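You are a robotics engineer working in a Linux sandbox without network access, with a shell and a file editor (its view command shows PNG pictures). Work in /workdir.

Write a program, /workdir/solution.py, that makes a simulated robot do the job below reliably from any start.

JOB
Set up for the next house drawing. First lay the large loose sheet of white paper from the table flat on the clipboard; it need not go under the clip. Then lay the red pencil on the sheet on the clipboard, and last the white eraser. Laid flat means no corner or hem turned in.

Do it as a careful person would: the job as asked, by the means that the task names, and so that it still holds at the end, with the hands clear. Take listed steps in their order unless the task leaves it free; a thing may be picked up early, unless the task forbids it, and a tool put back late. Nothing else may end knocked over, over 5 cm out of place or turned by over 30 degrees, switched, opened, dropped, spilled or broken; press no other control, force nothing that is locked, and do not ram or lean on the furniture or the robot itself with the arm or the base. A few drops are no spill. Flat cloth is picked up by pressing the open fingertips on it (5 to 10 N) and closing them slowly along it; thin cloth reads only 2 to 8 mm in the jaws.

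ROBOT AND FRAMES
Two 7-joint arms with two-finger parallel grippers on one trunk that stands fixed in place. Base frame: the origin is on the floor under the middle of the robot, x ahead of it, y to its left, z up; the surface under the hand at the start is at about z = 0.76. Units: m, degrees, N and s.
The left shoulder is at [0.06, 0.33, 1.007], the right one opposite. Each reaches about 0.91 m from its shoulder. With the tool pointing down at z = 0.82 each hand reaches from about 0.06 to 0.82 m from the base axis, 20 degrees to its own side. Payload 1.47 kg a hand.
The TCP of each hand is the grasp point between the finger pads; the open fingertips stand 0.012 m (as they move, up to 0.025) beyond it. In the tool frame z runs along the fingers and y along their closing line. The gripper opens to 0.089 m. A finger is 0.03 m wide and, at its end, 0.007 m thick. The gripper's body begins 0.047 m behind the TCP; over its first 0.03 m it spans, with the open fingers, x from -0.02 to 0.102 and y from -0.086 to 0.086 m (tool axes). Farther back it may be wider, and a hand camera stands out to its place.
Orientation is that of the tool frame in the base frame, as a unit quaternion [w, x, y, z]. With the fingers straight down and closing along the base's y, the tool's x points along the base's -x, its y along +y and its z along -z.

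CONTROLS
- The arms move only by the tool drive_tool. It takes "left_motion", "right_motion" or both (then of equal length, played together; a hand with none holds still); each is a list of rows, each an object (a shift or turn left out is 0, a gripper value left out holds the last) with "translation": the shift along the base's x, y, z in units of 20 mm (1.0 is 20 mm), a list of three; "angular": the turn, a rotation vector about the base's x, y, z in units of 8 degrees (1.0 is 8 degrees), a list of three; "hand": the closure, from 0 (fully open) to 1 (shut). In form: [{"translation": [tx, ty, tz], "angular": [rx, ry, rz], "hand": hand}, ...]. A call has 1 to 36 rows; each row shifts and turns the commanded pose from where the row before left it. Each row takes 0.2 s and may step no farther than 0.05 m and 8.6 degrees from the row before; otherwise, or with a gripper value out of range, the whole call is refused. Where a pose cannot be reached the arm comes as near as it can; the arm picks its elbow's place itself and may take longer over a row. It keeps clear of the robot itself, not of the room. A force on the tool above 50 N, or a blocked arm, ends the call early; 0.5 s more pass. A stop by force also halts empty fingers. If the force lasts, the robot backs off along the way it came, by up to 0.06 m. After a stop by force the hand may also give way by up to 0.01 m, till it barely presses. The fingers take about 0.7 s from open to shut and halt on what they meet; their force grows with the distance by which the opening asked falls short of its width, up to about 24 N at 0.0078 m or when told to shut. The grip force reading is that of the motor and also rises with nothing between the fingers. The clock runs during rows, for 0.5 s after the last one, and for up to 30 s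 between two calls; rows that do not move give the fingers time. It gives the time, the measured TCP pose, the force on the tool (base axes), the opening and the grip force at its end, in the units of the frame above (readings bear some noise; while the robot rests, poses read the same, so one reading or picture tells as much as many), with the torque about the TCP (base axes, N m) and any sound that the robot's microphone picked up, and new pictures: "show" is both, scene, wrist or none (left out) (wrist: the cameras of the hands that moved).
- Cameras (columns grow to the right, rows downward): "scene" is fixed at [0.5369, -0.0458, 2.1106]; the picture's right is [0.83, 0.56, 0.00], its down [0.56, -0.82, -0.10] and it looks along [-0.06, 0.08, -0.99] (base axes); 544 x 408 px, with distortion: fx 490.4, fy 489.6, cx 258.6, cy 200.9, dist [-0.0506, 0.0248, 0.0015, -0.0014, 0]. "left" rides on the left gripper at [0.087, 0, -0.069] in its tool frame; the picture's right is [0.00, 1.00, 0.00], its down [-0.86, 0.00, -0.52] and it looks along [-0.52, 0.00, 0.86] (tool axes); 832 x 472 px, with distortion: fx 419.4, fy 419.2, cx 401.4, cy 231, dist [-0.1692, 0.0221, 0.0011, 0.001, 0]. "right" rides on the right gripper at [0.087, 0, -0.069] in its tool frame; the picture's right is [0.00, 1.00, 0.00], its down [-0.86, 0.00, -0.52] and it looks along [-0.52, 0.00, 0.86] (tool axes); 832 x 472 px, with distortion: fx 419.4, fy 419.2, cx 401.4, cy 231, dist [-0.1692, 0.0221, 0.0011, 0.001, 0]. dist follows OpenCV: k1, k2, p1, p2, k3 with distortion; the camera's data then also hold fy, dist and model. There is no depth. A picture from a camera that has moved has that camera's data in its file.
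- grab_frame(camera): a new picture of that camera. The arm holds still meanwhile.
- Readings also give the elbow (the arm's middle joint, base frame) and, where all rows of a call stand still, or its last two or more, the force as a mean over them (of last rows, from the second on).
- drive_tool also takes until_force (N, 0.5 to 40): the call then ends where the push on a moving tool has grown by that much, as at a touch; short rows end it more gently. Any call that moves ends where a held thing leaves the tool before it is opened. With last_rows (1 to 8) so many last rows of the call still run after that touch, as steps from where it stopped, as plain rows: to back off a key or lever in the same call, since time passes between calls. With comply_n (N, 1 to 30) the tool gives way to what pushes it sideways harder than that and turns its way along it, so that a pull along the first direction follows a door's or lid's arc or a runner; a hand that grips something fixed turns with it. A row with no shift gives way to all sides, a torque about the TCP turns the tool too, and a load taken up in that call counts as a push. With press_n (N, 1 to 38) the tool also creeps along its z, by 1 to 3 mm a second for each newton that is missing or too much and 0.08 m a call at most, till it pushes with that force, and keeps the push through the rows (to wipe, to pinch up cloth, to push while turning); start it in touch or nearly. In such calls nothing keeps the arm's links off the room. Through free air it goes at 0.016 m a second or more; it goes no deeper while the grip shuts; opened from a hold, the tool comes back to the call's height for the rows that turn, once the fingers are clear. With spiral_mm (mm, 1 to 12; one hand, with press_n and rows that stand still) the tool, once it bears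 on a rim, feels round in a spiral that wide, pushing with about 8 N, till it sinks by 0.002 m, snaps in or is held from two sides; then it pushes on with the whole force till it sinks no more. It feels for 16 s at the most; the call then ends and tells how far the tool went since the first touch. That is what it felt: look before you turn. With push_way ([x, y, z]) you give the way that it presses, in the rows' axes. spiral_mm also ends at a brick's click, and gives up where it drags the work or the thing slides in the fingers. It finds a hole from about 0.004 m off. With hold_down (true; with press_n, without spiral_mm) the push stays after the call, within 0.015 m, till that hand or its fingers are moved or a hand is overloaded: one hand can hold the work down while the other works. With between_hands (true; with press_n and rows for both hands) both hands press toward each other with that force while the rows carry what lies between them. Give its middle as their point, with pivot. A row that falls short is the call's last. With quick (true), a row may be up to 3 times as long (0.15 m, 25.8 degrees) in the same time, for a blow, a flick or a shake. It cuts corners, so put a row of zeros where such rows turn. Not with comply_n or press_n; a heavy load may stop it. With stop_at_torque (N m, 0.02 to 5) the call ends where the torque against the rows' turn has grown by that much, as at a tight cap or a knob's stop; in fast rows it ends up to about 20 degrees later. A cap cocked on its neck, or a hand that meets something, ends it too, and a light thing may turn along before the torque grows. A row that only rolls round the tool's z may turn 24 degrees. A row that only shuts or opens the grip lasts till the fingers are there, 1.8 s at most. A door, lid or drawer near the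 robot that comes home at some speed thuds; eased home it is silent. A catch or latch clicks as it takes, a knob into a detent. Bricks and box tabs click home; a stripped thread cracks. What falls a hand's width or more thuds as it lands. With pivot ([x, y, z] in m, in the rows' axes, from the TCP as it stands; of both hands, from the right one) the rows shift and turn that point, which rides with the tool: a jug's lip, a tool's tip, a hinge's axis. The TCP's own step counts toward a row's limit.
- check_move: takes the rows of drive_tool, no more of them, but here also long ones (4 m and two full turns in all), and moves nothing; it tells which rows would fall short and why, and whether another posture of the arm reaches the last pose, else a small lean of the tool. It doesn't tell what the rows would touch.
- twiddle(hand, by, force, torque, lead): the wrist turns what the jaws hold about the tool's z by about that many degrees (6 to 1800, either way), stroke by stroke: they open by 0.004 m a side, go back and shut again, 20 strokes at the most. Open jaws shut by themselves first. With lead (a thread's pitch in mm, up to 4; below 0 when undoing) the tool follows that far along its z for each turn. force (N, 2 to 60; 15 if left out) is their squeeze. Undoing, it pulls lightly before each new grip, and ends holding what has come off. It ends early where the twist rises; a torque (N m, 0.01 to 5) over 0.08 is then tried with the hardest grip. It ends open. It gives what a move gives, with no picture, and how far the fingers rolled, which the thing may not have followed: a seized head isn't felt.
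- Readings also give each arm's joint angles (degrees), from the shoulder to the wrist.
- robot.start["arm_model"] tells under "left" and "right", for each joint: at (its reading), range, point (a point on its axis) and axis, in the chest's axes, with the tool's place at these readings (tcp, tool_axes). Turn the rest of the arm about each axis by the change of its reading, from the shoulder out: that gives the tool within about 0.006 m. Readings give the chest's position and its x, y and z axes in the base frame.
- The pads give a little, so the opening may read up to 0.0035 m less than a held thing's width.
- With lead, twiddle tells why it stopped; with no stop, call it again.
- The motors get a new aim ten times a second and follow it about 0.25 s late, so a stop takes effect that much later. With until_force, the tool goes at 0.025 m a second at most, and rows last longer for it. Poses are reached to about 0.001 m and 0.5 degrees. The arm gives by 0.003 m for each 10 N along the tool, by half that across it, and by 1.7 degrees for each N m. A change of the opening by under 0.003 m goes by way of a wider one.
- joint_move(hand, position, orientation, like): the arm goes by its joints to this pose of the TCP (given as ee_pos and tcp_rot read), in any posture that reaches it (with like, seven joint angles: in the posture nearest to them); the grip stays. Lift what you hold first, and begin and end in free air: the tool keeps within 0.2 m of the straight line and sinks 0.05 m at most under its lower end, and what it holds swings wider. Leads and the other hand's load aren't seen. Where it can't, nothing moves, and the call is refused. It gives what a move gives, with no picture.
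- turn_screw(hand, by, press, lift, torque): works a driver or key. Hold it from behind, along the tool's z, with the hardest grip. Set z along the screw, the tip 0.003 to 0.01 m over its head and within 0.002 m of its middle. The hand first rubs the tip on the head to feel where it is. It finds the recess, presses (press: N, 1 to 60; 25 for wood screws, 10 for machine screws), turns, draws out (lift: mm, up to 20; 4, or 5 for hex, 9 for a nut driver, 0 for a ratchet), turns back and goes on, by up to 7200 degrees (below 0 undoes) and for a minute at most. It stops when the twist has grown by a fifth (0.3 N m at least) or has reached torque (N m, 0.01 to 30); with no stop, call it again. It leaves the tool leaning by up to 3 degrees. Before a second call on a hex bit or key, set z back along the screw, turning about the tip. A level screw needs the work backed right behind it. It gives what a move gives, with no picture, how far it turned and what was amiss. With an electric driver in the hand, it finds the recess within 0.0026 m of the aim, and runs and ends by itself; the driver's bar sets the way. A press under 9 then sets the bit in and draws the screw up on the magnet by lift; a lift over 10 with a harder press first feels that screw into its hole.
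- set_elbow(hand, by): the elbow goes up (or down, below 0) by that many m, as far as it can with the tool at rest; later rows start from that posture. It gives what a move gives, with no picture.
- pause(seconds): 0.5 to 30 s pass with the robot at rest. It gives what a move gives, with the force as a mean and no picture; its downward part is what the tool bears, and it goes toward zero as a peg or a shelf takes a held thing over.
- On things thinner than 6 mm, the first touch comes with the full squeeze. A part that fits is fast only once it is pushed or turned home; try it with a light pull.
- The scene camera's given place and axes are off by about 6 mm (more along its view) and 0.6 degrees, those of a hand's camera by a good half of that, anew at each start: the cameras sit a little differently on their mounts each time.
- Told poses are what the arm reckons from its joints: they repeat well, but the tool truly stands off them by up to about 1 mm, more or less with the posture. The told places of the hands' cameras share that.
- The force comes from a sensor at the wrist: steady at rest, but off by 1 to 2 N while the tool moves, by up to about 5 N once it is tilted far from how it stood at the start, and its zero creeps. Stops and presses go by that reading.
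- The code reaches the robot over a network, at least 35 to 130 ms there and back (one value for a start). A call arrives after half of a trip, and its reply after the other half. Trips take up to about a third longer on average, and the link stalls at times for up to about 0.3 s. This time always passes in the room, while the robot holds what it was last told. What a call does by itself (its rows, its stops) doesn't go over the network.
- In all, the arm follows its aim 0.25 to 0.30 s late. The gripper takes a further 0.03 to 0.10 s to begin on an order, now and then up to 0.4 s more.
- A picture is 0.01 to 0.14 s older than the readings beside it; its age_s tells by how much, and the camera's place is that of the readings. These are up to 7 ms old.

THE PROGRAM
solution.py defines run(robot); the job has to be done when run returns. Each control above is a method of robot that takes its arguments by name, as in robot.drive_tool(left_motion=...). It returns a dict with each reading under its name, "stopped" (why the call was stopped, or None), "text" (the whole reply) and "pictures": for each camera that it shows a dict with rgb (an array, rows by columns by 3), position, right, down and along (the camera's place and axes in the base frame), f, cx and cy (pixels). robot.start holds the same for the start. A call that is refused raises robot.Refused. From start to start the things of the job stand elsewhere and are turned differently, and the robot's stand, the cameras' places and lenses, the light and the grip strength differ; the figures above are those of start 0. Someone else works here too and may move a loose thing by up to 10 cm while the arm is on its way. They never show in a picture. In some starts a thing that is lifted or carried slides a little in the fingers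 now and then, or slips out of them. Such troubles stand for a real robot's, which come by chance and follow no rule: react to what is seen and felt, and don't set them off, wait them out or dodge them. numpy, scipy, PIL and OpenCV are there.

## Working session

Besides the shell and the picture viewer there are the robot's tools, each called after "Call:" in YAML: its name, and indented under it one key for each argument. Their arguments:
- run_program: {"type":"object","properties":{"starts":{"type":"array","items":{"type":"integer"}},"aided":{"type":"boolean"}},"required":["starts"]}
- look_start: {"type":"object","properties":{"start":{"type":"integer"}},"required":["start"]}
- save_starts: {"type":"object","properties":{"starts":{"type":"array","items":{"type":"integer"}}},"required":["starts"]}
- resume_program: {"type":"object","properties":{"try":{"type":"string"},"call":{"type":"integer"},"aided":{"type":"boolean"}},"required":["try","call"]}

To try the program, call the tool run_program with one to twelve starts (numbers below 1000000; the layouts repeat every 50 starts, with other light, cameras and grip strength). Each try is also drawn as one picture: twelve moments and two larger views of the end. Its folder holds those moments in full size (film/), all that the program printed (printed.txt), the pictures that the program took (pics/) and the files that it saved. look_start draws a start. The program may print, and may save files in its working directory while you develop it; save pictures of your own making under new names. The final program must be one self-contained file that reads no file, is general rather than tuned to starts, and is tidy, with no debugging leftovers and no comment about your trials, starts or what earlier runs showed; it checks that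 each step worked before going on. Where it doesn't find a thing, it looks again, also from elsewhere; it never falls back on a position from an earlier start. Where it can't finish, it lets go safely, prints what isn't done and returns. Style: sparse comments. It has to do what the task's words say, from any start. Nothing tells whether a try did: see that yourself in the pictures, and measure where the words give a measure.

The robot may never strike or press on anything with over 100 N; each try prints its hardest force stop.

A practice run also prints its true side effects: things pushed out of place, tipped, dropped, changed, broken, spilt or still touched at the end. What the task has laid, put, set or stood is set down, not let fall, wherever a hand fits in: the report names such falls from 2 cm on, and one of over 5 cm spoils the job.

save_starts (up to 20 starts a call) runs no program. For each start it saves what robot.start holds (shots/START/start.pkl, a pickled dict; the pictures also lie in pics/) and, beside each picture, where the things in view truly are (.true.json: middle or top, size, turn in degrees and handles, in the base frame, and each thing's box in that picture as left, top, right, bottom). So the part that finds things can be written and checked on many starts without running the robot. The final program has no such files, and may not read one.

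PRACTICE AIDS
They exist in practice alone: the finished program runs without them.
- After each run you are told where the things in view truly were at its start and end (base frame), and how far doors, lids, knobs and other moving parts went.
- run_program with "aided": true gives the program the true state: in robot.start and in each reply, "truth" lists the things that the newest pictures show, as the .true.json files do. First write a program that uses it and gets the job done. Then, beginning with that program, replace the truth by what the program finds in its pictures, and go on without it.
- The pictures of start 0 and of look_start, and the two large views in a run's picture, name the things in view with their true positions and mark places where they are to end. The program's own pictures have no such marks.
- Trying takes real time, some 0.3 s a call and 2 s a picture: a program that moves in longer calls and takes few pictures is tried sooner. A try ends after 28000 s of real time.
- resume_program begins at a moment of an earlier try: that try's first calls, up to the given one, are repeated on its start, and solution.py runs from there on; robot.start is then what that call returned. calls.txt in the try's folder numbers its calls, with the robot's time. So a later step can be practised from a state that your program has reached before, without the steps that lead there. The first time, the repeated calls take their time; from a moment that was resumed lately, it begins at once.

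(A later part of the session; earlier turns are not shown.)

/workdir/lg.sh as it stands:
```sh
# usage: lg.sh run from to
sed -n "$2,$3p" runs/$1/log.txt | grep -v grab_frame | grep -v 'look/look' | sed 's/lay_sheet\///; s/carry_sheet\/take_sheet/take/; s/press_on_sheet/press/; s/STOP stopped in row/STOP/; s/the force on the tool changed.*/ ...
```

```bash
cd /workdir && sh lg.sh 031_start26 20 150 150
```

```text
17 32.8 ready_sheet/press/touch l p[0.5258, 0.0606, 0.7899] F[0.3, 0.1, 0.1] g0.0887 ez1.24 j7 -70.8 J[50, 28, -22, 111]   
18 34.6 ready_sheet/press/touch l p[0.5264, 0.0612, 0.7749] F[0.3, 0.2, 0.3] g0.0887 ez1.23 j7 -71.4 J[49, 30, -21, 111] STOP 6 (left: force
19 35.6 ready_sheet/press l p[0.5265, 0.0612, 0.7748] F[-1.4, 0.8, 4.2] g0.0887 ez1.23 j7 -71.5 J[49, 30, -21, 111]   
20 37.1 ready_sheet/press/reach r p[0.427, -0.293, 0.9102] F[-0.2, -0.3, -0.1] g0.0887 ez1.23 j7 -138.9 J[81, -44, -67, 139]   
21 38.3 ready_sheet/press/reach r p[0.4274, -0.2926, 0.8306] F[-0.2, 0.1, 0.3] g0.0887 ez1.23 j7 -135.9 J[88, -40, -83, 144]   
22 41.1 ready_sheet/press/touch r p[0.4272, -0.2923, 0.7906] F[0.1, 0.0, 0.1] g0.0887 ez1.23 j7 -132.7 J[96, -39, -93, 145]   
23 43.0 ready_sheet/press/touch r p[0.4277, -0.2924, 0.7734] F[0.0, -0.1, 0.6] g0.0887 ez1.23 j7 -131.1 J[99, -40, -98, 145] STOP 7 (right: force
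24 44.0 ready_sheet/press r p[0.4279, -0.2923, 0.7732] F[-1.0, -1.0, 5.2] g0.0887 ez1.23 j7 -131.0 J[99, -39, -98, 145]   
25 45.5 ready_sheet/glide r p[0.4277, -0.3315, 0.773] F[-0.2, 1.0, 3.5] g0.0892 ez1.22 j7 -137.0 J[93, -40, -98, 145]   
      >> sheet [0.434, -0.324, 0.761]  0.768 1.0
26 47.1 ready_sheet/rise l p[0.5264, 0.0607, 0.9089] F[0.1, -0.2, -0.2] g0.0887 ez1.27 j7 -65.8 J[51, 17, -23, 106]   
27 50.3 ready_sheet/watch/hover l p[0.4094, 0.0002, 1.1076] F[0.0, 0.2, -0.5] g0.0887 ez1.28 j7 -142.3 J[44, 14, -8, 75]   
   ?  sheet_is_at True
29 51.5 ready_sheet/glide r p[0.4283, -0.3318, 0.7733] F[-0.3, -0.5, 5.6] g0.0892 ez1.23 j7 -128.2 J[93, -38, -98, 145]   
30 53.1 ready_sheet/rise r p[0.4273, -0.3318, 0.9076] F[-0.2, -0.1, 0.1] g0.0887 ez1.23 j7 -135.9 J[73, -43, -66, 140]   
31 54.2 locate/look/hover l p[0.4706, 0.0112, 1.1135] F[0.1, 0.2, -0.7] g0.0887 ez1.26 j7 -146.6 J[41, 20, -9, 64]   
   ?  clipboard [0.525 0.011] 81.3 s0.97 err [-6. -5.] -0.7
33 57.6 locate/look/hover r p[0.4099, -0.3328, 1.1086] F[0.4, -0.4, 0.1] g0.0887 ez1.26 j7 -153.4 J[87, -33, -63, 100]   
   ?  sheet [ 0.429 -0.33 ] 82.6 s1.00 err [-6. -5.] -0.2
35 59.5 take/watch/hover l p[0.3899, 0.021, 1.1087] F[0.1, 0.2, -0.5] g0.0887 ez1.29 j7 -142.5 J[43, 7, -7, 83]   
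36 62.9 take/press/reach r p[0.401, -0.3284, 0.9098] F[-0.2, 0.0, 0.2] g0.0887 ez1.28 j7 -60.8 J[50, -30, -47, 146]   
37 63.9 take/press/reach r p[0.402, -0.329, 0.8296] F[0.0, -0.3, 0.3] g0.0887 ez1.29 j7 -64.2 J[56, -18, -58, 152]   
38 66.7 take/press/touch r p[0.402, -0.3281, 0.7902] F[-0.2, -0.1, 0.2] g0.0887 ez1.30 j7 -72.2 J[65, -7, -67, 154]   
39 68.5 take/press/touch r p[0.4025, -0.3282, 0.7731] F[-0.1, 0.2, 2.0] g0.0887 ez1.30 j7 -84.6 J[72, 1, -72, 155] STOP 7 (right: force
40 69.5 take/press r p[0.403, -0.3281, 0.7731] F[-1.2, 0.3, 5.5] g0.0892 ez1.30 j7 -85.4 J[72, 1, -71, 155]   
   ?  sheet_is_at True
   ?  edge_offset 0.0000 slope 2.36
43 71.0 take/bow_sheet r p[0.4033, -0.3277, 0.777] F[1.0, 0.2, 4.5] g0.0793 ez1.30 j7 -80.9 J[72, -1, -72, 155]   
      >> sheet [0.434, -0.325, 0.765]  0.779 0.99
   ?  edge_offset -0.0050 slope 2.36
45 72.2 take/bow_sheet r p[0.4039, -0.3276, 0.7781] F[0.2, -0.1, -0.1] g0.08 ez1.30 j7 -80.3 J[72, -1, -72, 154] STOP 2 (right: the held thing left th
      >> sheet [0.438, -0.325, 0.76]  0.762 1.0
   ?  edge_offset 0.0000 slope 2.36
47 73.8 take/bow_sheet r p[0.4058, -0.3278, 0.7792] F[0.5, 0.4, 4.0] g0.0725 ez1.30 j7 -81.0 J[72, -1, -72, 154]   
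   ?  edge_offset -0.0030 slope 2.36
49 75.5 take r p[0.404, -0.3281, 0.7744] F[-0.2, -0.3, 0.2] g0.0887 ez1.30 j7 -84.5 J[73, 1, -72, 155]   
50 77.2 take r p[0.3976, -0.3575, 0.9591] F[-0.1, -0.4, 0.1] g0.0887 ez1.26 j7 -63.5 J[47, -37, -44, 141]   
51 78.5 locate/look/hover l p[0.4713, 0.0113, 1.1142] F[0.1, -0.1, -0.3] g0.0887 ez1.26 j7 -146.3 J[39, 20, -7, 64]   
   ?  clipboard [0.526 0.011] 81.3 s0.97 err [-5. -5.] -0.7
53 83.4 locate/look/hover r p[0.4106, -0.3287, 1.1083] F[-0.2, -0.3, 0.1] g0.0887 ez1.27 j7 -153.3 J[88, -32, -64, 99]   
   ?  sheet [ 0.433 -0.329] 83.4 s1.00 err [-6. -5.] -0.1
55 85.1 take/watch/hover l p[0.393, 0.0229, 1.1076] F[0.0, 0.0, -0.8] g0.0887 ez1.29 j7 -142.6 J[41, 8, -5, 82]   
56 88.6 take/press/reach r p[0.4062, -0.3279, 0.9089] F[-0.2, -0.2, 0.2] g0.0887 ez1.28 j7 -61.1 J[52, -29, -49, 145]   
57 89.7 take/press/reach r p[0.4065, -0.3275, 0.8298] F[0.0, -0.1, -0.1] g0.0887 ez1.29 j7 -65.1 J[57, -17, -59, 151]   
58 92.5 take/press/touch r p[0.4063, -0.3284, 0.7905] F[-0.2, -0.2, 0.1] g0.0887 ez1.30 j7 -74.0 J[65, -6, -67, 154]   
59 94.4 take/press/touch r p[0.4066, -0.3277, 0.7734] F[0.0, -0.3, 0.9] g0.0887 ez1.30 j7 -88.3 J[74, 3, -73, 154] STOP 7 (right: force
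60 95.3 take/press r p[0.4068, -0.3275, 0.7732] F[-0.7, -0.7, 4.1] g0.0887 ez1.30 j7 -88.9 J[74, 3, -72, 154]   
   ?  sheet_is_at True
   ?  edge_offset 0.0000 slope 2.33
63 96.8 take/bow_sheet r p[0.4079, -0.3272, 0.777] F[0.8, -0.8, 4.7] g0.0793 ez1.30 j7 -85.7 J[75, 1, -74, 154]   
      >> sheet [0.438, -0.324, 0.765]  0.779 0.99
   ?  edge_offset -0.0060 slope 2.33
65 101.5 take l p[0.4288, -0.1432, 0.9195] F[1.0, 0.1, -0.8] g0.0452 ez1.18 j7 -144.1 J[-25, 50, 75, 123]   
66 103.3 take/reach l p[0.4249, -0.1609, 0.8048] F[0.9, 0.1, -0.7] g0.0452 ez1.13 j7 -147.2 J[-12, 60, 59, 120]   
67 104.6 take/reach l p[0.4235, -0.1743, 0.8002] F[0.9, -0.1, -0.9] g0.0452 ez1.13 j7 -146.5 J[-9, 60, 58, 118]   
68 106.5 take/reach l p[0.4221, -0.1899, 0.8018] F[1.2, -0.1, -0.9] g0.0452 ez1.12 j7 -146.0 J[-7, 61, 58, 115]   
69 108.1 take r p[0.4077, -0.3278, 0.7732] F[-1.4, 0.3, 5.3] g0.0892 ez1.30 j7 -90.5 J[75, 4, -73, 154]   
      >> sheet [0.439, -0.325, 0.76]  0.762 1.0
70 111.0 take l p[0.4241, -0.1758, 0.7922] F[1.2, -0.1, -0.9] g0.0 ez1.12 j7 -146.9 J[-9, 62, 58, 117]   
71 113.1 take r p[0.4011, -0.3574, 0.9594] F[0.1, -0.1, 0.1] g0.0887 ez1.26 j7 -63.0 J[49, -37, -46, 140]   
72 114.5 carry_sheet l p[0.4226, -0.1827, 0.7993] F[1.0, 0.0, -1.2] g0.02 ez1.12 j7 -145.9 J[-8, 61, 58, 117]   
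73 115.8 carry_sheet l p[0.4262, -0.1528, 0.8033] F[1.1, -0.3, -1.1] g0.02 ez1.13 j7 -147.0 J[-14, 60, 60, 121]   
74 117.2 carry_sheet/rise l p[0.4265, -0.1521, 0.9206] F[1.1, 0.0, -0.8] g0.02 ez1.19 j7 -141.9 J[-24, 50, 74, 122]   
75 119.2 locate/look/hover l p[0.4708, 0.0107, 1.1144] F[0.5, 0.6, -0.2] g0.0887 ez1.24 j7 -126.8 J[-6, 33, 67, 64]   
   ?  clipboard [0.525 0.012] 81.3 s0.98 err [-6. -4.] -0.7
77 123.9 locate/look/hover r p[0.4153, -0.3289, 1.1072] F[0.4, -0.2, 0.2] g0.0887 ez1.26 j7 -151.6 J[90, -34, -65, 98]   
   ?  sheet [ 0.432 -0.328] 83.8 s1.00 err [-6. -4.] -0.1
79 125.6 take/watch/hover l p[0.3922, 0.0234, 1.1068] F[0.2, 0.2, -0.5] g0.0887 ez1.28 j7 -127.1 J[-24, 21, 76, 83]   
80 129.1 take/press/reach r p[0.4054, -0.3265, 0.9097] F[0.1, -0.2, 0.2] g0.0887 ez1.28 j7 -60.7 J[53, -31, -49, 145]   
81 130.1 take/press/reach r p[0.4051, -0.3263, 0.8307] F[-0.1, -0.2, 0.2] g0.0887 ez1.29 j7 -63.4 J[60, -19, -61, 151]   
82 132.9 take/press/touch r p[0.4057, -0.3268, 0.7908] F[-0.2, -0.2, 0.0] g0.0887 ez1.30 j7 -71.8 J[70, -7, -72, 153]   
83 134.8 take/press/touch r p[0.4059, -0.3269, 0.7735] F[0.2, 0.2, 0.5] g0.0887 ez1.30 j7 -89.5 J[78, 3, -76, 154] STOP 7 (right: force
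84 135.8 take/press r p[0.406, -0.3261, 0.7732] F[-0.3, -0.7, 4.8] g0.0887 ez1.30 j7 -89.7 J[78, 3, -75, 154]   
   ?  sheet_is_at True
   ?  edge_offset 0.0000 slope 2.32
87 137.3 take/bow_sheet r p[0.4074, -0.3258, 0.7771] F[1.1, -0.4, 5.4] g0.0785 ez1.30 j7 -85.8 J[80, 1, -79, 154]   
      >> sheet [0.437, -0.322, 0.765]  0.779 0.99
   ?  edge_offset -0.0050 slope 2.32
89 138.9 take/bow_sheet r p[0.4062, -0.3263, 0.7779] F[0.0, 0.2, 4.8] g0.076 ez1.30 j7 -82.9 J[80, 0, -80, 154]   
   ?  edge_offset -0.0070 slope 2.32
91 141.3 take l p[0.4254, -0.1429, 0.9193] F[1.2, -0.1, -1.0] g0.0447 ez1.20 j7 -153.5 J[-24, 45, 74, 124]   
92 143.2 take/reach l p[0.4227, -0.1611, 0.8047] F[0.7, -0.1, -0.7] g0.0447 ez1.14 j7 -152.7 J[-12, 58, 60, 121]   
93 144.5 take/reach l p[0.4214, -0.1719, 0.8009] F[0.8, 0.4, -0.7] g0.0447 ez1.13 j7 -152.4 J[-9, 59, 59, 119]   
94 146.3 take/reach l p[0.4207, -0.1893, 0.8008] F[1.1, -0.3, -1.0] g0.0447 ez1.13 j7 -150.9 J[-6, 59, 57, 116]   
95 147.7 take r p[0.4052, -0.3264, 0.7742] F[-0.2, -0.4, 0.2] g0.0887 ez1.30 j7 -89.2 J[80, 3, -78, 154]   
96 149.9 take l p[0.4209, -0.1752, 0.7921] F[1.3, -1.2, -1.0] g0.0015 ez1.13 j7 -151.8 J[-8, 60, 57, 119]   
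97 151.9 take r p[0.402, -0.3564, 0.9587] F[0.0, -0.5, 0.1] g0.0887 ez1.27 j7 -111.3 J[124, 35, -135, 140]   
98 155.0 carry_sheet/park_right r p[0.3831, -0.3542, 1.0484] F[0.1, 0.0, 0.4] g0.0887 ez1.28 j7 -175.3 J[169, 30, -175, 132]  SHORT 
99 156.4 carry_sheet l p[0.4211, -0.1746, 0.8272] F[1.1, 0.0, -1.0] g0.0015 ez1.15 j7 -149.3 J[-10, 56, 61, 120]   
      >> sheet [0.437, -0.311, 0.772]  0.826 0.96
100 160.3 carry_sheet l p[0.5148, 0.1484, 0.8272] F[0.9, -0.1, -0.9] g0.0015 ez1.07 j7 -164.1 J[-68, 75, 77, 123]   
      >> sheet [0.527, 0.009, 0.776]  0.827 0.96
101 161.9 carry_sheet l p[0.5246, 0.1865, 0.795] F[1.0, -0.1, -1.0] g0.0015 ez1.04 j7 -167.4 J[-70, 81, 75, 119]   
      >> sheet [0.532, 0.039, 0.767]  0.793 1.0
102 163.3 carry_sheet l p[0.5241, 0.1803, 0.8028] F[1.3, 0.0, -1.0] g0.0205 ez1.04 j7 -166.3 J[-70, 80, 76, 120]   
103 164.7 carry_sheet l p[0.5289, 0.2097, 0.8065] F[1.2, -0.3, -0.8] g0.0205 ez1.03 j7 -166.6 J[-73, 83, 78, 118]   
104 166.1 carry_sheet/rise l p[0.5286, 0.2108, 0.9208] F[1.2, 0.1, -1.0] g0.0205 ez1.07 j7 -160.9 J[-75, 77, 91, 117]   
105 169.0 locate/look/hover l p[0.4717, 0.0112, 1.1136] F[0.1, 0.1, -0.4] g0.0887 ez1.23 j7 -122.8 J[-8, 39, 77, 63]   
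   ?  clipboard [0.525 0.012] 81.3 s0.98 err [-6. -4.] -0.7
   ?  sheet [0.526 0.033] 80.4 s0.98 err [-5. -5.] 0.2
108 174.9 lies_on_sheet/locate/look/hover l p[0.2746, 0.2808, 1.1045] F[0.1, 0.2, -0.9] g0.0887 ez1.19 j7 -120.9 J[-89, 58, 135, 118]   
   ?  pencil [0.266 0.347] 111.3 s1.00 err [-7. -1.] 0.3
110 pick/spy_cg/choose_grasp/can_reach left hand would fall short: row 5 (row 5: the arm would meet the robot's body; short by 0.018 m and 0.0 degrees
111 pick/spy_cg/choose_grasp/can_reach every row is in reach
   ?  grasp pencil off 0.000 yaw 111 tilt -7 w 0.008
112 179.2 pick/reach l p[0.2681, 0.3427, 0.9027] F[0.1, -0.2, 0.0] g0.0887 ez1.19 j7 -36.2 J[-140, 60, 146, 164]   
   ?  pencil [0.276 0.351] 111.6 s0.99 err [3. 3.] 0.6
114 180.5 pick l p[0.2775, 0.3481, 0.8816] F[0.0, -0.2, 0.1] g0.034 ez1.20 j7 -36.3 J[-140, 57, 142, 166]   
```

Call:
run_program:
  starts: [62,112,76,55,71,74]
  aided: true

```text
start 62: the program ran to its end; ended at 238 s after 151 calls; force stops 0; side effects: none; picture: runs/032_start62/film.png
truly, at the start (base frame, m): scrap paper sheet middle [0.43, -0.24, 0.76], its own corners [[0.323, -0.387, 0.76], [0.533, -0.39, 0.76], [0.537, -0.093, 0.76], [0.327, -0.09, 0.76]], 100% lying open; clipboard top [0.518, 0.086, 0.763], turned 180.0 degrees; two B pencil middle [0.514, 0.491, 0.764], turned 134.0 degrees; eraser middle [0.239, 0.319, 0.766], turned 85.0 degrees; clipboard middle [0.541, 0.082, 0.764], turned 180.0 degrees; lamp head middle [0.55, 0.614, 1.061], turned to 0.0 degrees (shut -25.0, open 20.0); pencil pot middle [0.657, 0.337, 0.81], turned -90.0 degrees; wire clip middle [0.656, 0.08, 0.765], turned to -0.8 degrees (shut -1.0, open 75.0)
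truly, at the end (base frame, m): scrap paper sheet middle [0.517, 0.083, 0.764], its own corners [[0.664, -0.024, 0.768], [0.667, 0.186, 0.769], [0.371, 0.19, 0.763], [0.368, -0.02, 0.763]], 100% lying open; clipboard top [0.518, 0.086, 0.763], turned 180.0 degrees; two B pencil middle [0.546, 0.093, 0.767], turned 89.0 degrees; eraser middle [0.486, 0.093, 0.769], turned 89.0 degrees; clipboard middle [0.541, 0.082, 0.764], turned 180.0 degrees; hard pencil middle [0.55, -0.47, 0.764], turned -8.0 degrees; soft pencil middle [0.545, -0.505, 0.764], turned 3.0 degrees; pencil pot middle [0.657, 0.337, 0.81], turned -90.0 degrees
truly, parts that move: lamp head turns from -25 (shut) to 20 (open) degrees: 0 at the start, 0 to 0 on the way, 0 at the end; wire clip turns from -1 (shut) to 75 (open) degrees: -0.8 at the start, -0.8 to -0.8 on the way, -0.8 at the end; shavings drawer slides from 0 (shut) to 50 (open) mm: 0 at the start, 0 to 0 on the way, 0 at the end; lamp switch turns from -10 (shut) to 10 (open) degrees: 10 at the start, 10 to 10 on the way, 10 at the end; ink pad lid turns from 0 (shut) to 172 (open) degrees: 172 at the start, 172 to 172 on the way, 172 at the end; tin lid turns from 0 (shut) to 110 (open) degrees: -0 at the start, -0 to -0 on the way, -0 at the end

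start 112: the program ran to its end; ended at 255 s after 152 calls; force stops 0; side effects: none; picture: runs/032_start112/film.png
truly, at the start (base frame, m): scrap paper sheet middle [0.43, -0.24, 0.76], its own corners [[0.323, -0.387, 0.76], [0.533, -0.39, 0.76], [0.537, -0.093, 0.76], [0.327, -0.09, 0.76]], 100% lying open; clipboard top [0.518, 0.086, 0.763], turned 180.0 degrees; two B pencil middle [0.514, 0.491, 0.764], turned 134.0 degrees; eraser middle [0.239, 0.319, 0.766], turned 85.0 degrees; clipboard middle [0.541, 0.082, 0.764], turned 180.0 degrees; lamp head middle [0.55, 0.614, 1.061], turned to 0.0 degrees (shut -25.0, open 20.0); wire clip middle [0.656, 0.08, 0.765], turned to -0.8 degrees (shut -1.0, open 75.0); pencil pot middle [0.657, 0.337, 0.81], turned -90.0 degrees; lamp switch middle [0.518, 0.607, 0.793], turned to 10.0 degrees (shut -10.0, open 10.0); long ruler middle [0.788, 0.04, 0.761], turned 88.0 degrees
truly, at the end (base frame, m): scrap paper sheet middle [0.517, 0.082, 0.764], its own corners [[0.662, -0.027, 0.768], [0.668, 0.183, 0.769], [0.372, 0.192, 0.763], [0.365, -0.018, 0.763]], 100% lying open; clipboard top [0.518, 0.086, 0.763], turned 180.0 degrees; two B pencil middle [0.549, 0.082, 0.767], turned 88.0 degrees; eraser middle [0.49, 0.082, 0.769], turned 87.0 degrees; clipboard middle [0.541, 0.082, 0.764], turned 180.0 degrees; hard pencil middle [0.55, -0.47, 0.764], turned -8.0 degrees; soft pencil middle [0.545, -0.505, 0.764], turned 3.0 degrees; pencil pot middle [0.657, 0.337, 0.81], turned -90.0 degrees
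truly, parts that move: lamp head turns from -25 (shut) to 20 (open) degrees: 0 at the start, 0 to 0 on the way, 0 at the end; wire clip turns from -1 (shut) to 75 (open) degrees: -0.8 at the start, -0.8 to -0.8 on the way, -0.8 at the end; lamp switch turns from -10 (shut) to 10 (open) degrees: 10 at the start, 10 to 10 on the way, 10 at the end; shavings drawer slides from 0 (shut) to 50 (open) mm: 0 at the start, 0 to 0 on the way, 0 at the end; ink pad lid turns from 0 (shut) to 172 (open) degrees: 172 at the start, 172 to 172 on the way, 172 at the end; tin lid turns from 0 (shut) to 110 (open) degrees: -0 at the start, -0 to -0 on the way, -0 at the end

start 76: the program ran to its end; ended at 206 s after 124 calls; force stops 0; side effects: none; picture: runs/032_start76/film.png
truly, at the start (base frame, m): scrap paper sheet middle [0.433, -0.288, 0.76], its own corners [[0.33, -0.439, 0.76], [0.54, -0.435, 0.76], [0.536, -0.138, 0.76], [0.326, -0.142, 0.76]], 100% lying open; clipboard top [0.538, 0.038, 0.763], turned 82.0 degrees; two B pencil middle [0.273, 0.348, 0.764], turned -69.0 degrees; eraser middle [0.347, 0.207, 0.766], turned 131.0 degrees; wire clip middle [0.514, -0.097, 0.766], turned to -0.8 degrees (shut -1.0, open 75.0); clipboard middle [0.531, 0.016, 0.764], turned 82.0 degrees; pencil pot middle [0.657, 0.289, 0.81], turned -90.0 degrees; lamp head middle [0.55, 0.564, 1.061], turned to 0.0 degrees (shut -25.0, open 20.0); lamp switch middle [0.518, 0.557, 0.793], turned to 10.0 degrees (shut -10.0, open 10.0)
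truly, at the end (base frame, m): scrap paper sheet middle [0.538, 0.032, 0.764], its own corners [[0.412, -0.098, 0.769], [0.619, -0.13, 0.769], [0.664, 0.163, 0.764], [0.457, 0.195, 0.763]], 100% lying open; clipboard top [0.538, 0.038, 0.763], turned 82.0 degrees; two B pencil middle [0.57, 0.026, 0.767], turned -98.0 degrees; eraser middle [0.511, 0.033, 0.769], turned 81.0 degrees; clipboard middle [0.531, 0.016, 0.764], turned 82.0 degrees; hard pencil middle [0.55, -0.518, 0.764], turned -8.0 degrees; soft pencil middle [0.545, -0.553, 0.764], turned 3.0 degrees
truly, parts that move: wire clip turns from -1 (shut) to 75 (open) degrees: -0.8 at the start, -0.8 to -0.8 on the way, -0.8 at the end; lamp head turns from -25 (shut) to 20 (open) degrees: 0 at the start, 0 to 0 on the way, 0 at the end; lamp switch turns from -10 (shut) to 10 (open) degrees: 10 at the start, 10 to 10 on the way, 10 at the end; ink pad lid turns from 0 (shut) to 172 (open) degrees: 172 at the start, 172 to 172 on the way, 172 at the end

start 55: the program ran to its end; ended at 179 s after 104 calls; force stops 0; side effects: none; picture: runs/032_start55/film.png
truly, at the start (base frame, m): scrap paper sheet middle [0.43, -0.29, 0.76], its own corners [[0.323, -0.437, 0.76], [0.533, -0.44, 0.76], [0.537, -0.143, 0.76], [0.327, -0.14, 0.76]], 100% lying open; clipboard top [0.412, -0.007, 0.763], turned 177.0 degrees; two B pencil middle [0.257, 0.313, 0.764], turned 51.0 degrees; eraser middle [0.319, 0.155, 0.766], turned 168.0 degrees; pencil pot middle [0.574, 0.257, 0.81], turned -90.0 degrees; lamp head middle [0.55, 0.564, 1.061], turned to 0.0 degrees (shut -25.0, open 20.0); clipboard middle [0.435, -0.012, 0.764], turned 177.0 degrees; broad set square middle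 [0.74, 0.319, 0.761], turned -82.0 degrees; lamp switch middle [0.518, 0.557, 0.793], turned to 10.0 degrees (shut -10.0, open 10.0); wire clip middle [0.549, -0.018, 0.765], turned to -0.8 degrees (shut -1.0, open 75.0); drawing lamp middle [0.55, 0.585, 0.922], turned -90.0 degrees; ink pad middle [0.809, 0.14, 0.767], turned -90.0 degrees
truly, at the end (base frame, m): scrap paper sheet middle [0.422, -0.008, 0.764], its own corners [[0.565, -0.121, 0.769], [0.575, 0.089, 0.769], [0.279, 0.104, 0.763], [0.268, -0.106, 0.763]], 100% lying open; clipboard top [0.412, -0.007, 0.763], turned 177.0 degrees; two B pencil middle [0.458, -0.007, 0.767], turned 87.0 degrees; eraser middle [0.395, -0.009, 0.769], turned -92.0 degrees; hard pencil middle [0.467, -0.55, 0.764], turned -8.0 degrees; clipboard middle [0.435, -0.012, 0.764], turned 177.0 degrees; soft pencil middle [0.462, -0.585, 0.764], turned 3.0 degrees; colour pencil middle [0.657, -0.485, 0.764], turned 1.0 degrees; colour pencil middle [0.667, -0.45, 0.764], turned -2.0 degrees; pencil pot middle [0.574, 0.257, 0.81], turned -90.0 degrees; long ruler middle [0.705, -0.04, 0.761], turned 88.0 degrees
truly, parts that move: lamp head turns from -25 (shut) to 20 (open) degrees: 0 at the start, 0 to 0 on the way, 0 at the end; lamp switch turns from -10 (shut) to 10 (open) degrees: 10 at the start, 10 to 10 on the way, 10 at the end; wire clip turns from -1 (shut) to 75 (open) degrees: -0.8 at the start, -0.8 to -0.8 on the way, -0.8 at the end; shavings drawer slides from 0 (shut) to 50 (open) mm: 0 at the start, 0 to 0 on the way, 0 at the end

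start 71: the program ran to its end; ended at 204 s after 115 calls; force stops 0; side effects: none; picture: runs/032_start71/film.png
truly, at the start (base frame, m): scrap paper sheet middle [0.431, -0.241, 0.76], its own corners [[0.324, -0.388, 0.76], [0.534, -0.391, 0.76], [0.537, -0.094, 0.76], [0.327, -0.091, 0.76]], 100% lying open; clipboard top [0.386, 0.017, 0.763], turned -169.0 degrees; two B pencil middle [0.325, 0.462, 0.764], turned 168.0 degrees; eraser middle [0.222, 0.305, 0.766], turned 124.0 degrees; pencil pot middle [0.598, 0.307, 0.81], turned -90.0 degrees; clipboard middle [0.41, 0.018, 0.764], turned -169.0 degrees; lamp head middle [0.55, 0.614, 1.061], turned to 0.0 degrees (shut -25.0, open 20.0); wire clip middle [0.523, 0.038, 0.765], turned to -0.8 degrees (shut -1.0, open 75.0); lamp switch middle [0.518, 0.607, 0.793], turned to 10.0 degrees (shut -10.0, open 10.0); broad set square middle [0.764, 0.369, 0.761], turned -82.0 degrees
truly, at the end (base frame, m): scrap paper sheet middle [0.392, 0.018, 0.764], its own corners [[0.227, 0.095, 0.763], [0.265, -0.112, 0.763], [0.557, -0.058, 0.769], [0.519, 0.148, 0.769]], 100% lying open; clipboard top [0.387, 0.017, 0.763], turned -169.0 degrees; two B pencil middle [0.401, -0.007, 0.767], turned -170.0 degrees; eraser middle [0.388, 0.054, 0.769], turned 11.0 degrees; hard pencil middle [0.491, -0.5, 0.764], turned -8.0 degrees; clipboard middle [0.41, 0.018, 0.764], turned -169.0 degrees; soft pencil middle [0.486, -0.535, 0.764], turned 3.0 degrees; colour pencil middle [0.681, -0.435, 0.764], turned 1.0 degrees; colour pencil middle [0.691, -0.4, 0.764], turned -2.0 degrees
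truly, parts that move: lamp head turns from -25 (shut) to 20 (open) degrees: 0 at the start, 0 to 0 on the way, 0 at the end; wire clip turns from -1 (shut) to 75 (open) degrees: -0.8 at the start, -0.8 to -0.8 on the way, -0.8 at the end; lamp switch turns from -10 (shut) to 10 (open) degrees: 10 at the start, 10 to 10 on the way, 10 at the end; shavings drawer slides from 0 (shut) to 50 (open) mm: 0 at the start, 0 to 0 on the way, 0 at the end; paint box lid turns from 0 (shut) to 172 (open) degrees: 172 at the start, 172 to 172 on the way, 172 at the end

start 74: the program ran to its end; ended at 199 s after 117 calls; force stops 0; side effects: none; picture: runs/032_start74/film.png
truly, at the start (base frame, m): scrap paper sheet middle [0.426, -0.336, 0.76], its own corners [[0.315, -0.48, 0.76], [0.525, -0.489, 0.76], [0.538, -0.192, 0.76], [0.328, -0.184, 0.76]], 100% lying open; clipboard top [0.417, -0.072, 0.763], turned -167.0 degrees; two B pencil middle [0.206, 0.375, 0.764], turned 100.0 degrees; eraser middle [0.289, 0.227, 0.766], turned -59.0 degrees; pencil pot middle [0.554, 0.207, 0.81], turned -90.0 degrees; clipboard middle [0.441, -0.07, 0.764], turned -167.0 degrees; wire clip middle [0.553, -0.046, 0.765], turned to -0.8 degrees (shut -1.0, open 75.0); lamp head middle [0.55, 0.514, 1.061], turned to 0.0 degrees (shut -25.0, open 20.0); broad set square middle [0.72, 0.269, 0.761], turned -82.0 degrees; long ruler middle [0.685, -0.09, 0.761], turned 88.0 degrees; lamp switch middle [0.518, 0.507, 0.793], turned to 10.0 degrees (shut -10.0, open 10.0); art brush middle [0.747, -0.12, 0.765], turned -87.0 degrees; drawing lamp middle [0.55, 0.535, 0.922], turned -90.0 degrees; ink pad middle [0.789, 0.09, 0.767], turned -90.0 degrees
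truly, at the end (base frame, m): scrap paper sheet middle [0.413, -0.078, 0.764], its own corners [[0.246, -0.006, 0.763], [0.289, -0.211, 0.763], [0.58, -0.15, 0.766], [0.536, 0.055, 0.766]], 100% lying open; clipboard top [0.417, -0.072, 0.763], turned -167.0 degrees; two B pencil middle [0.416, -0.105, 0.767], turned 13.0 degrees; eraser middle [0.407, -0.045, 0.769], turned -168.0 degrees; hard pencil middle [0.447, -0.6, 0.764], turned -8.0 degrees; soft pencil middle [0.442, -0.635, 0.764], turned 3.0 degrees; clipboard middle [0.441, -0.07, 0.764], turned -167.0 degrees; wire clip middle [0.553, -0.046, 0.765], turned to -0.8 degrees (shut -1.0, open 75.0); colour pencil middle [0.637, -0.535, 0.764], turned 1.0 degrees; colour pencil middle [0.647, -0.5, 0.764], turned -2.0 degrees; pencil pot middle [0.554, 0.207, 0.81], turned -90.0 degrees
truly, parts that move: wire clip turns from -1 (shut) to 75 (open) degrees: -0.8 at the start, -0.8 to -0.8 on the way, -0.8 at the end; lamp head turns from -25 (shut) to 20 (open) degrees: 0 at the start, 0 to 0 on the way, 0 at the end; lamp switch turns from -10 (shut) to 10 (open) degrees: 10 at the start, 10 to 10 on the way, 10 at the end; ink pad lid turns from 0 (shut) to 172 (open) degrees: 172 at the start, 172 to 172 on the way, 172 at the end; shavings drawer slides from 0 (shut) to 50 (open) mm: 0 at the start, 0 to 0 on the way, 0 at the end; paint box lid turns from 0 (shut) to 172 (open) degrees: 172 at the start, 172 to 172 on the way, 172 at the end; sharpener crank turns from 0 (shut) to 360 (open) degrees: 0 at the start, 0 to 0 on the way, 0 at the end
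```

```bash
cd /workdir && sh odd.sh 032 | cut -c1-700; ls runs | tail -8
```

```text
== runs/032_start112 
  JM7; e0.0050; e-0.0010; e0.0040; e-0.0040; ERR:pencil [0.515 0.483] 133.3 s0.68 err [ 1. -8.] -0.7; pencil off -0.013 yaw 133 tilt 0 w 0.008; MISS; none:pencil; none:pencil; none:pencil; none:pencil; pencil off 0.000 yaw 132 tilt 0 w 0.008; down0.7926; eraser off 0.000 yaw 85 tilt 14 w 0.02; down0.7957 | min ez 1.05
== runs/032_start55 
  SHORT@23 46.5 lay_sheet/ready_sheet/glide; e0.0100; e0.0020; pencil off 0.000 yaw 52 tilt 0 w 0.008; down0.7934; eraser off 0.000 yaw -11 tilt 0 w 0.02; down0.796; down0.7922 | min ez 1.06
== runs/032_start62 
  e-0.0020; e-0.0100; NUDGE; pencil off -0.013 yaw 133 tilt 0 w 0.008; MISS; refused; refused; refused; refused; refused; pencil off 0.026 yaw 141 tilt 14 w 0.008; down0.7939; refused; refused; refused; refused; refused; eraser off 0.000 yaw 85 tilt -27 w 0.02; none:eraser; refused; eraser off 0.000 yaw 85 tilt -20 w 0.02; down0.7953; JM142 | min ez 1.05
== runs/032_start71 
  JM7; e0.0050; e-0.0050; JM67; pencil off 0.000 yaw -12 tilt 0 w 0.008; down0.7937; eraser off 0.000 yaw 124 tilt -14 w 0.02; down0.7958 | min ez 1.14
== runs/032_start74 
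  e0.0040; e-0.0100; pencil off 0.013 yaw 101 tilt 20 w 0.008; SHORT@68 117.6 lay_item/pick/touch; pencil off 0.013 yaw 102 tilt 27 w 0.008; down0.7959; SHORT@87 151.5 lay_item/carry_item/rise; SHORT@88 152.3 lay_item/locate/look/hover/rise; eraser off 0.000 yaw 122 tilt 0 w 0.02; down0.7917 | min ez 1.04
== runs/032_start76 
  e-0.0040; e-0.0120; pencil off 0.000 yaw 110 tilt 0 w 0.008; down0.7935; eraser off 0.000 yaw 131 tilt 0 w 0.02; MISS; eraser off 0.000 yaw 131 tilt 0 w 0.02; down0.7918 | min ez 1.01
031_start62
031_start64
032_start112
032_start55
032_start62
032_start71
032_start74
032_start76
```

View /workdir/runs/032_start62/film.png

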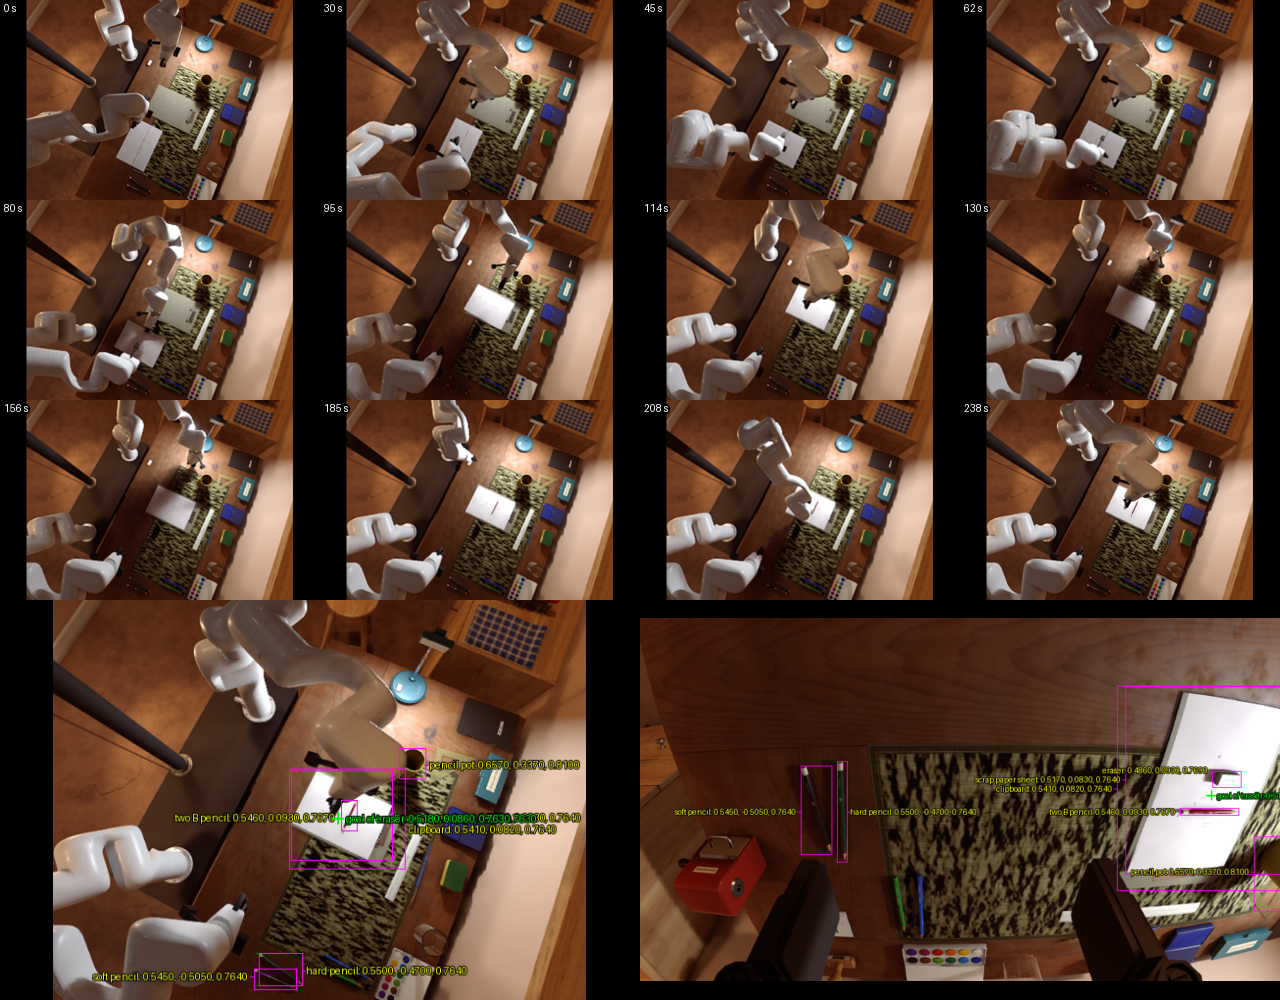

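```bash
cd /workdir && grep -n "pencil" runs/032_start112/log.txt | cut -c1-150 | head -30; echo; sh lg.sh 032_start74 75 125 175; echo; sh lg.sh 032_start55 22 40 170
```

```text
14:   ?  survey {'sheet': ([0.43, -0.241], 1.0), 'clipboard': ([0.539, 0.08], 0.91), 'pencil': ([0.514, 0.479], 0.89), 'eraser': ([0.241, 0.319], 1.0)
108:   ?  pencil [0.515 0.483] 133.3 s0.68 err [ 1. -8.] -0.7
110:   ?  grasp pencil off -0.013 yaw 133 tilt 0 w 0.008
113:   ?  pencil [0.517 0.489] 133.4 s0.91 err [ 3. -2.] -0.6
117:      >> two B pencil [0.45, 0.466, 0.764] 135.0  
126:   ?  pencil NONE 
129:   ?  pencil NONE 
132:   ?  pencil NONE 
135:   ?  pencil [0.447 0.459] 131.7 s0.77 err [-3. -7.] -3.3
138:   ?  pencil NONE 
140:   ?  grasp pencil off 0.000 yaw 132 tilt 0 w 0.008
143:   ?  pencil [0.452 0.464] 133.6 s0.96 err [ 2. -2.] -1.4
151:      >> two B pencil [0.451, 0.466, 0.786] 134.0  
153:      >> two B pencil [0.551, 0.083, 0.786] 88.0  
155:      >> two B pencil [0.55, 0.081, 0.771] 88.0  
157:      >> two B pencil [0.549, 0.082, 0.767] 88.0  
162:   ?  pencil [0.549 0.077] 87.6 s0.98 err [-0. -5.] -0.4
168:   ?  pencil [0.549 0.078] 87.6 s0.99 err [ 0. -4.] -0.4
206:   ?  pencil [0.549 0.078] 87.6 s0.98 err [ 0. -4.] -0.4

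   ?  clipboard [ 0.436 -0.067] 192.4 s0.64 err [-5.  3.] -0.6
   ?  sheet [ 0.414 -0.074] 12.3 s0.96 err [1. 4.] 0.5
60 107.6 lies_on_sheet/locate/look/hover l p[0.2691, 0.2801, 1.1001] F[0.0, -1.1, 0.1] g0.0887 ez1.29 j7 -175.5 J[-3, -29, 8, 120]   
   ?  pencil [0.204 0.377] 101.2 s1.00 err [-2.  2.] 1.2
62 aim/spy_cg/choose_grasp/can_reach every row is in reach
   ?  grasp pencil off 0.013 yaw 101 tilt 20 w 0.008
63 111.7 aim/reach l p[0.2005, 0.3979, 0.903] F[-0.2, 0.4, 0.6] g0.0887 ez1.20 j7 -125.2 J[-40, -60, -8, 170]   
   ?  pencil [0.203 0.378] 102.3 s1.00 err [-3.  3.] 2.3
65 113.1 pick l p[0.1983, 0.3991, 0.8851] F[-0.2, 0.5, 0.4] g0.0336 ez1.20 j7 -125.7 J[-41, -60, -9, 173]   
66 113.9 pick/reach l p[0.1983, 0.3993, 0.8488] F[-0.1, 0.4, 0.5] g0.0336 ez1.22 j7 -127.3 J[-40, -55, -10, 177]   
67 116.8 pick/touch l p[0.1982, 0.3993, 0.8043] F[-0.2, 0.5, 0.7] g0.0336 ez1.25 j7 -143.6 J[-55, -45, 11, 181]   
68 117.6 pick/touch l p[0.1982, 0.3994, 0.8044] F[-0.3, 0.5, 0.5] g0.0336 ez1.25 j7 -143.6 J[-55, -45, 11, 181]  SHORT 
69 119.0 pick/rise l p[0.198, 0.3995, 0.8995] F[-0.4, 0.7, 0.4] g0.0336 ez1.20 j7 -138.5 J[-59, -60, 8, 170]   
70 119.8 lies_on_sheet/locate/look/hover/rise l p[0.1979, 0.399, 0.91] F[-0.2, 0.4, 0.4] g0.0336 ez1.19 j7 -138.0 J[-59, -60, 7, 168]   
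71 123.4 lies_on_sheet/locate/look/hover l p[0.2707, 0.2815, 1.1005] F[-0.1, -0.7, -0.3] g0.0887 ez1.29 j7 -172.1 J[5, -28, 2, 120]   
   ?  pencil [0.205 0.378] 102.1 s1.00 err [-1.  3.] 2.1
73 aim/spy_cg/choose_grasp/can_reach every row is in reach
   ?  grasp pencil off 0.013 yaw 102 tilt 27 w 0.008
74 127.5 aim/reach l p[0.1997, 0.4014, 0.9037] F[-0.3, 0.7, 0.5] g0.0887 ez1.22 j7 -127.3 J[-38, -55, -18, 168]   
   ?  pencil [0.203 0.378] 102.3 s0.99 err [-3.  3.] 2.3
76 128.9 pick l p[0.1982, 0.4014, 0.8849] F[-0.6, 0.4, 0.3] g0.0336 ez1.22 j7 -128.1 J[-38, -53, -18, 170]   
77 129.7 pick/reach l p[0.198, 0.4031, 0.8499] F[-0.1, 0.7, 0.4] g0.0336 ez1.24 j7 -131.3 J[-38, -47, -21, 174]   
78 132.7 pick/touch l p[0.1978, 0.4029, 0.8047] F[-0.2, 0.5, 0.5] g0.0336 ez1.27 j7 -135.7 J[-35, -37, -24, 177]   
79 134.6 pick/touch l p[0.1976, 0.403, 0.7889] F[-0.5, 1.1, 1.6] g0.0336 ez1.28 j7 -137.9 J[-33, -32, -26, 178] STOP 6 (left: force
80 135.4 pick l p[0.1978, 0.4027, 0.7897] F[-0.4, 0.5, 0.5] g0.0336 ez1.28 j7 -137.7 J[-33, -32, -26, 178]   
81 136.8 pick l p[0.1979, 0.4029, 0.7897] F[-0.3, 0.6, 0.5] g0.008 ez1.28 j7 -137.7 J[-33, -32, -26, 178]   
82 137.9 carry_item l p[0.1982, 0.4025, 0.8121] F[-0.4, 0.5, 0.7] g0.008 ez1.26 j7 -133.9 J[-35, -39, -24, 177]   
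      >> two B pencil [0.204, 0.374, 0.786] 102.0  
83 144.4 carry_item l p[0.4447, -0.099, 0.8114] F[-0.1, -0.6, -0.1] g0.008 ez1.04 j7 -95.9 J[175, -81, -95, 77]   
      >> two B pencil [0.416, -0.105, 0.785] 13.0  
84 147.6 carry_item/set_down l p[0.444, -0.0989, 0.7959] F[-0.3, -0.6, -0.3] g0.008 ez1.04 j7 -96.1 J[175, -82, -96, 78]   
      >> two B pencil [0.416, -0.105, 0.77] 13.0  
85 149.4 carry_item l p[0.4442, -0.099, 0.7964] F[-0.2, -0.7, -0.1] g0.0239 ez1.04 j7 -96.1 J[175, -82, -96, 78]   
86 150.7 carry_item l p[0.4441, -0.0986, 0.8395] F[0.1, -0.5, 0.1] g0.0239 ez1.05 j7 -94.4 J[175, -81, -91, 77]   
87 151.5 carry_item/rise l p[0.4456, -0.098, 0.8426] F[-0.1, -0.8, -0.1] g0.0239 ez1.06 j7 -95.3 J[175, -79, -93, 76]  SHORT 
88 152.3 locate/look/hover/rise l p[0.4466, -0.0968, 0.8598] F[0.0, -0.7, 0.0] g0.0239 ez1.06 j7 -94.9 J[175, -78, -92, 76]  SHORT 
89 154.3 locate/look/hover l p[0.4262, 0.0003, 1.107] F[0.1, -0.2, -0.3] g0.0887 ez1.18 j7 -105.5 J[169, -55, -77, 67]   
   ?  pencil [ 0.415 -0.102] 12.0 s1.00 err [-1.  3.] -1.0
   ?  clipboard [ 0.436 -0.067] 192.4 s0.64 err [-5.  3.] -0.6
92 157.1 locate/look/hover l p[0.3948, -0.0006, 1.1087] F[0.0, -0.8, -0.2] g0.0887 ez1.19 j7 -101.2 J[164, -55, -73, 75]   
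   ?  sheet [ 0.413 -0.074] 12.3 s0.96 err [1. 4.] 0.4
   ?  pencil [ 0.414 -0.102] 11.8 s1.00 err [-2.  3.] -1.2

19 40.2 ready_sheet/press/touch r p[0.4276, -0.2922, 0.7735] F[0.3, -0.4, 0.8] g0.0888 ez1.29 j7 -101.4 J[71, 10, -62, 149] STOP 7 (right: force
20 41.2 ready_sheet/press r p[0.428, -0.2921, 0.7732] F[-0.4, -0.6, 3.6] g0.0892 ez1.29 j7 -101.6 J[71, 10, -62, 149]   
21 42.7 ready_sheet/glide r p[0.4092, -0.3211, 0.7732] F[1.2, -0.6, 3.8] g0.0888 ez1.30 j7 -98.5 J[73, 4, -70, 153]   
      >> sheet [0.412, -0.319, 0.76]  0.76 1.0
   ?  sheet_is_at True
23 46.5 ready_sheet/glide r p[0.4076, -0.3214, 0.7735] F[0.6, 0.2, 2.6] g0.0888 ez1.30 j7 -176.7 J[53, 1, -51, 154]  SHORT 
      >> sheet [0.406, -0.318, 0.76]  0.76 1.0
24 48.2 ready_sheet/rise r p[0.4068, -0.3221, 0.9093] F[0.5, 0.3, 0.2] g0.0888 ez1.29 j7 -157.9 J[44, -26, -41, 146]   
   ?  clipboard [ 0.441 -0.011] 176.8 s0.76 err [6. 1.] -0.2
26 51.3 locate/look/hover r p[0.391, -0.3212, 1.1081] F[0.2, -0.3, 0.4] g0.0888 ez1.30 j7 -168.1 J[49, -17, -39, 105]   
   ?  sheet [ 0.403 -0.321] 173.3 s1.00 err [-2. -3.] 0.2
28 55.7 take/press/reach r p[0.3985, -0.3659, 0.91] F[0.4, -0.4, 0.2] g0.0888 ez1.29 j7 -78.1 J[24, -24, -29, 147]   
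29 57.0 take/press/reach r p[0.3965, -0.3664, 0.8301] F[0.4, -0.6, 0.2] g0.0888 ez1.30 j7 -80.7 J[26, -13, -33, 154]   
30 59.8 take/press/touch r p[0.397, -0.3662, 0.7906] F[0.3, -0.4, 0.3] g0.0888 ez1.30 j7 -85.5 J[28, -4, -35, 155]   
31 61.8 take/press/touch r p[0.3972, -0.3661, 0.7732] F[0.6, -0.7, 1.4] g0.0888 ez1.30 j7 -89.4 J[29, 0, -35, 155] STOP 7 (right: force
32 62.8 take/press r p[0.3977, -0.3662, 0.7731] F[-0.9, -0.5, 6.0] g0.0892 ez1.30 j7 -89.6 J[29, 0, -35, 155]   
```

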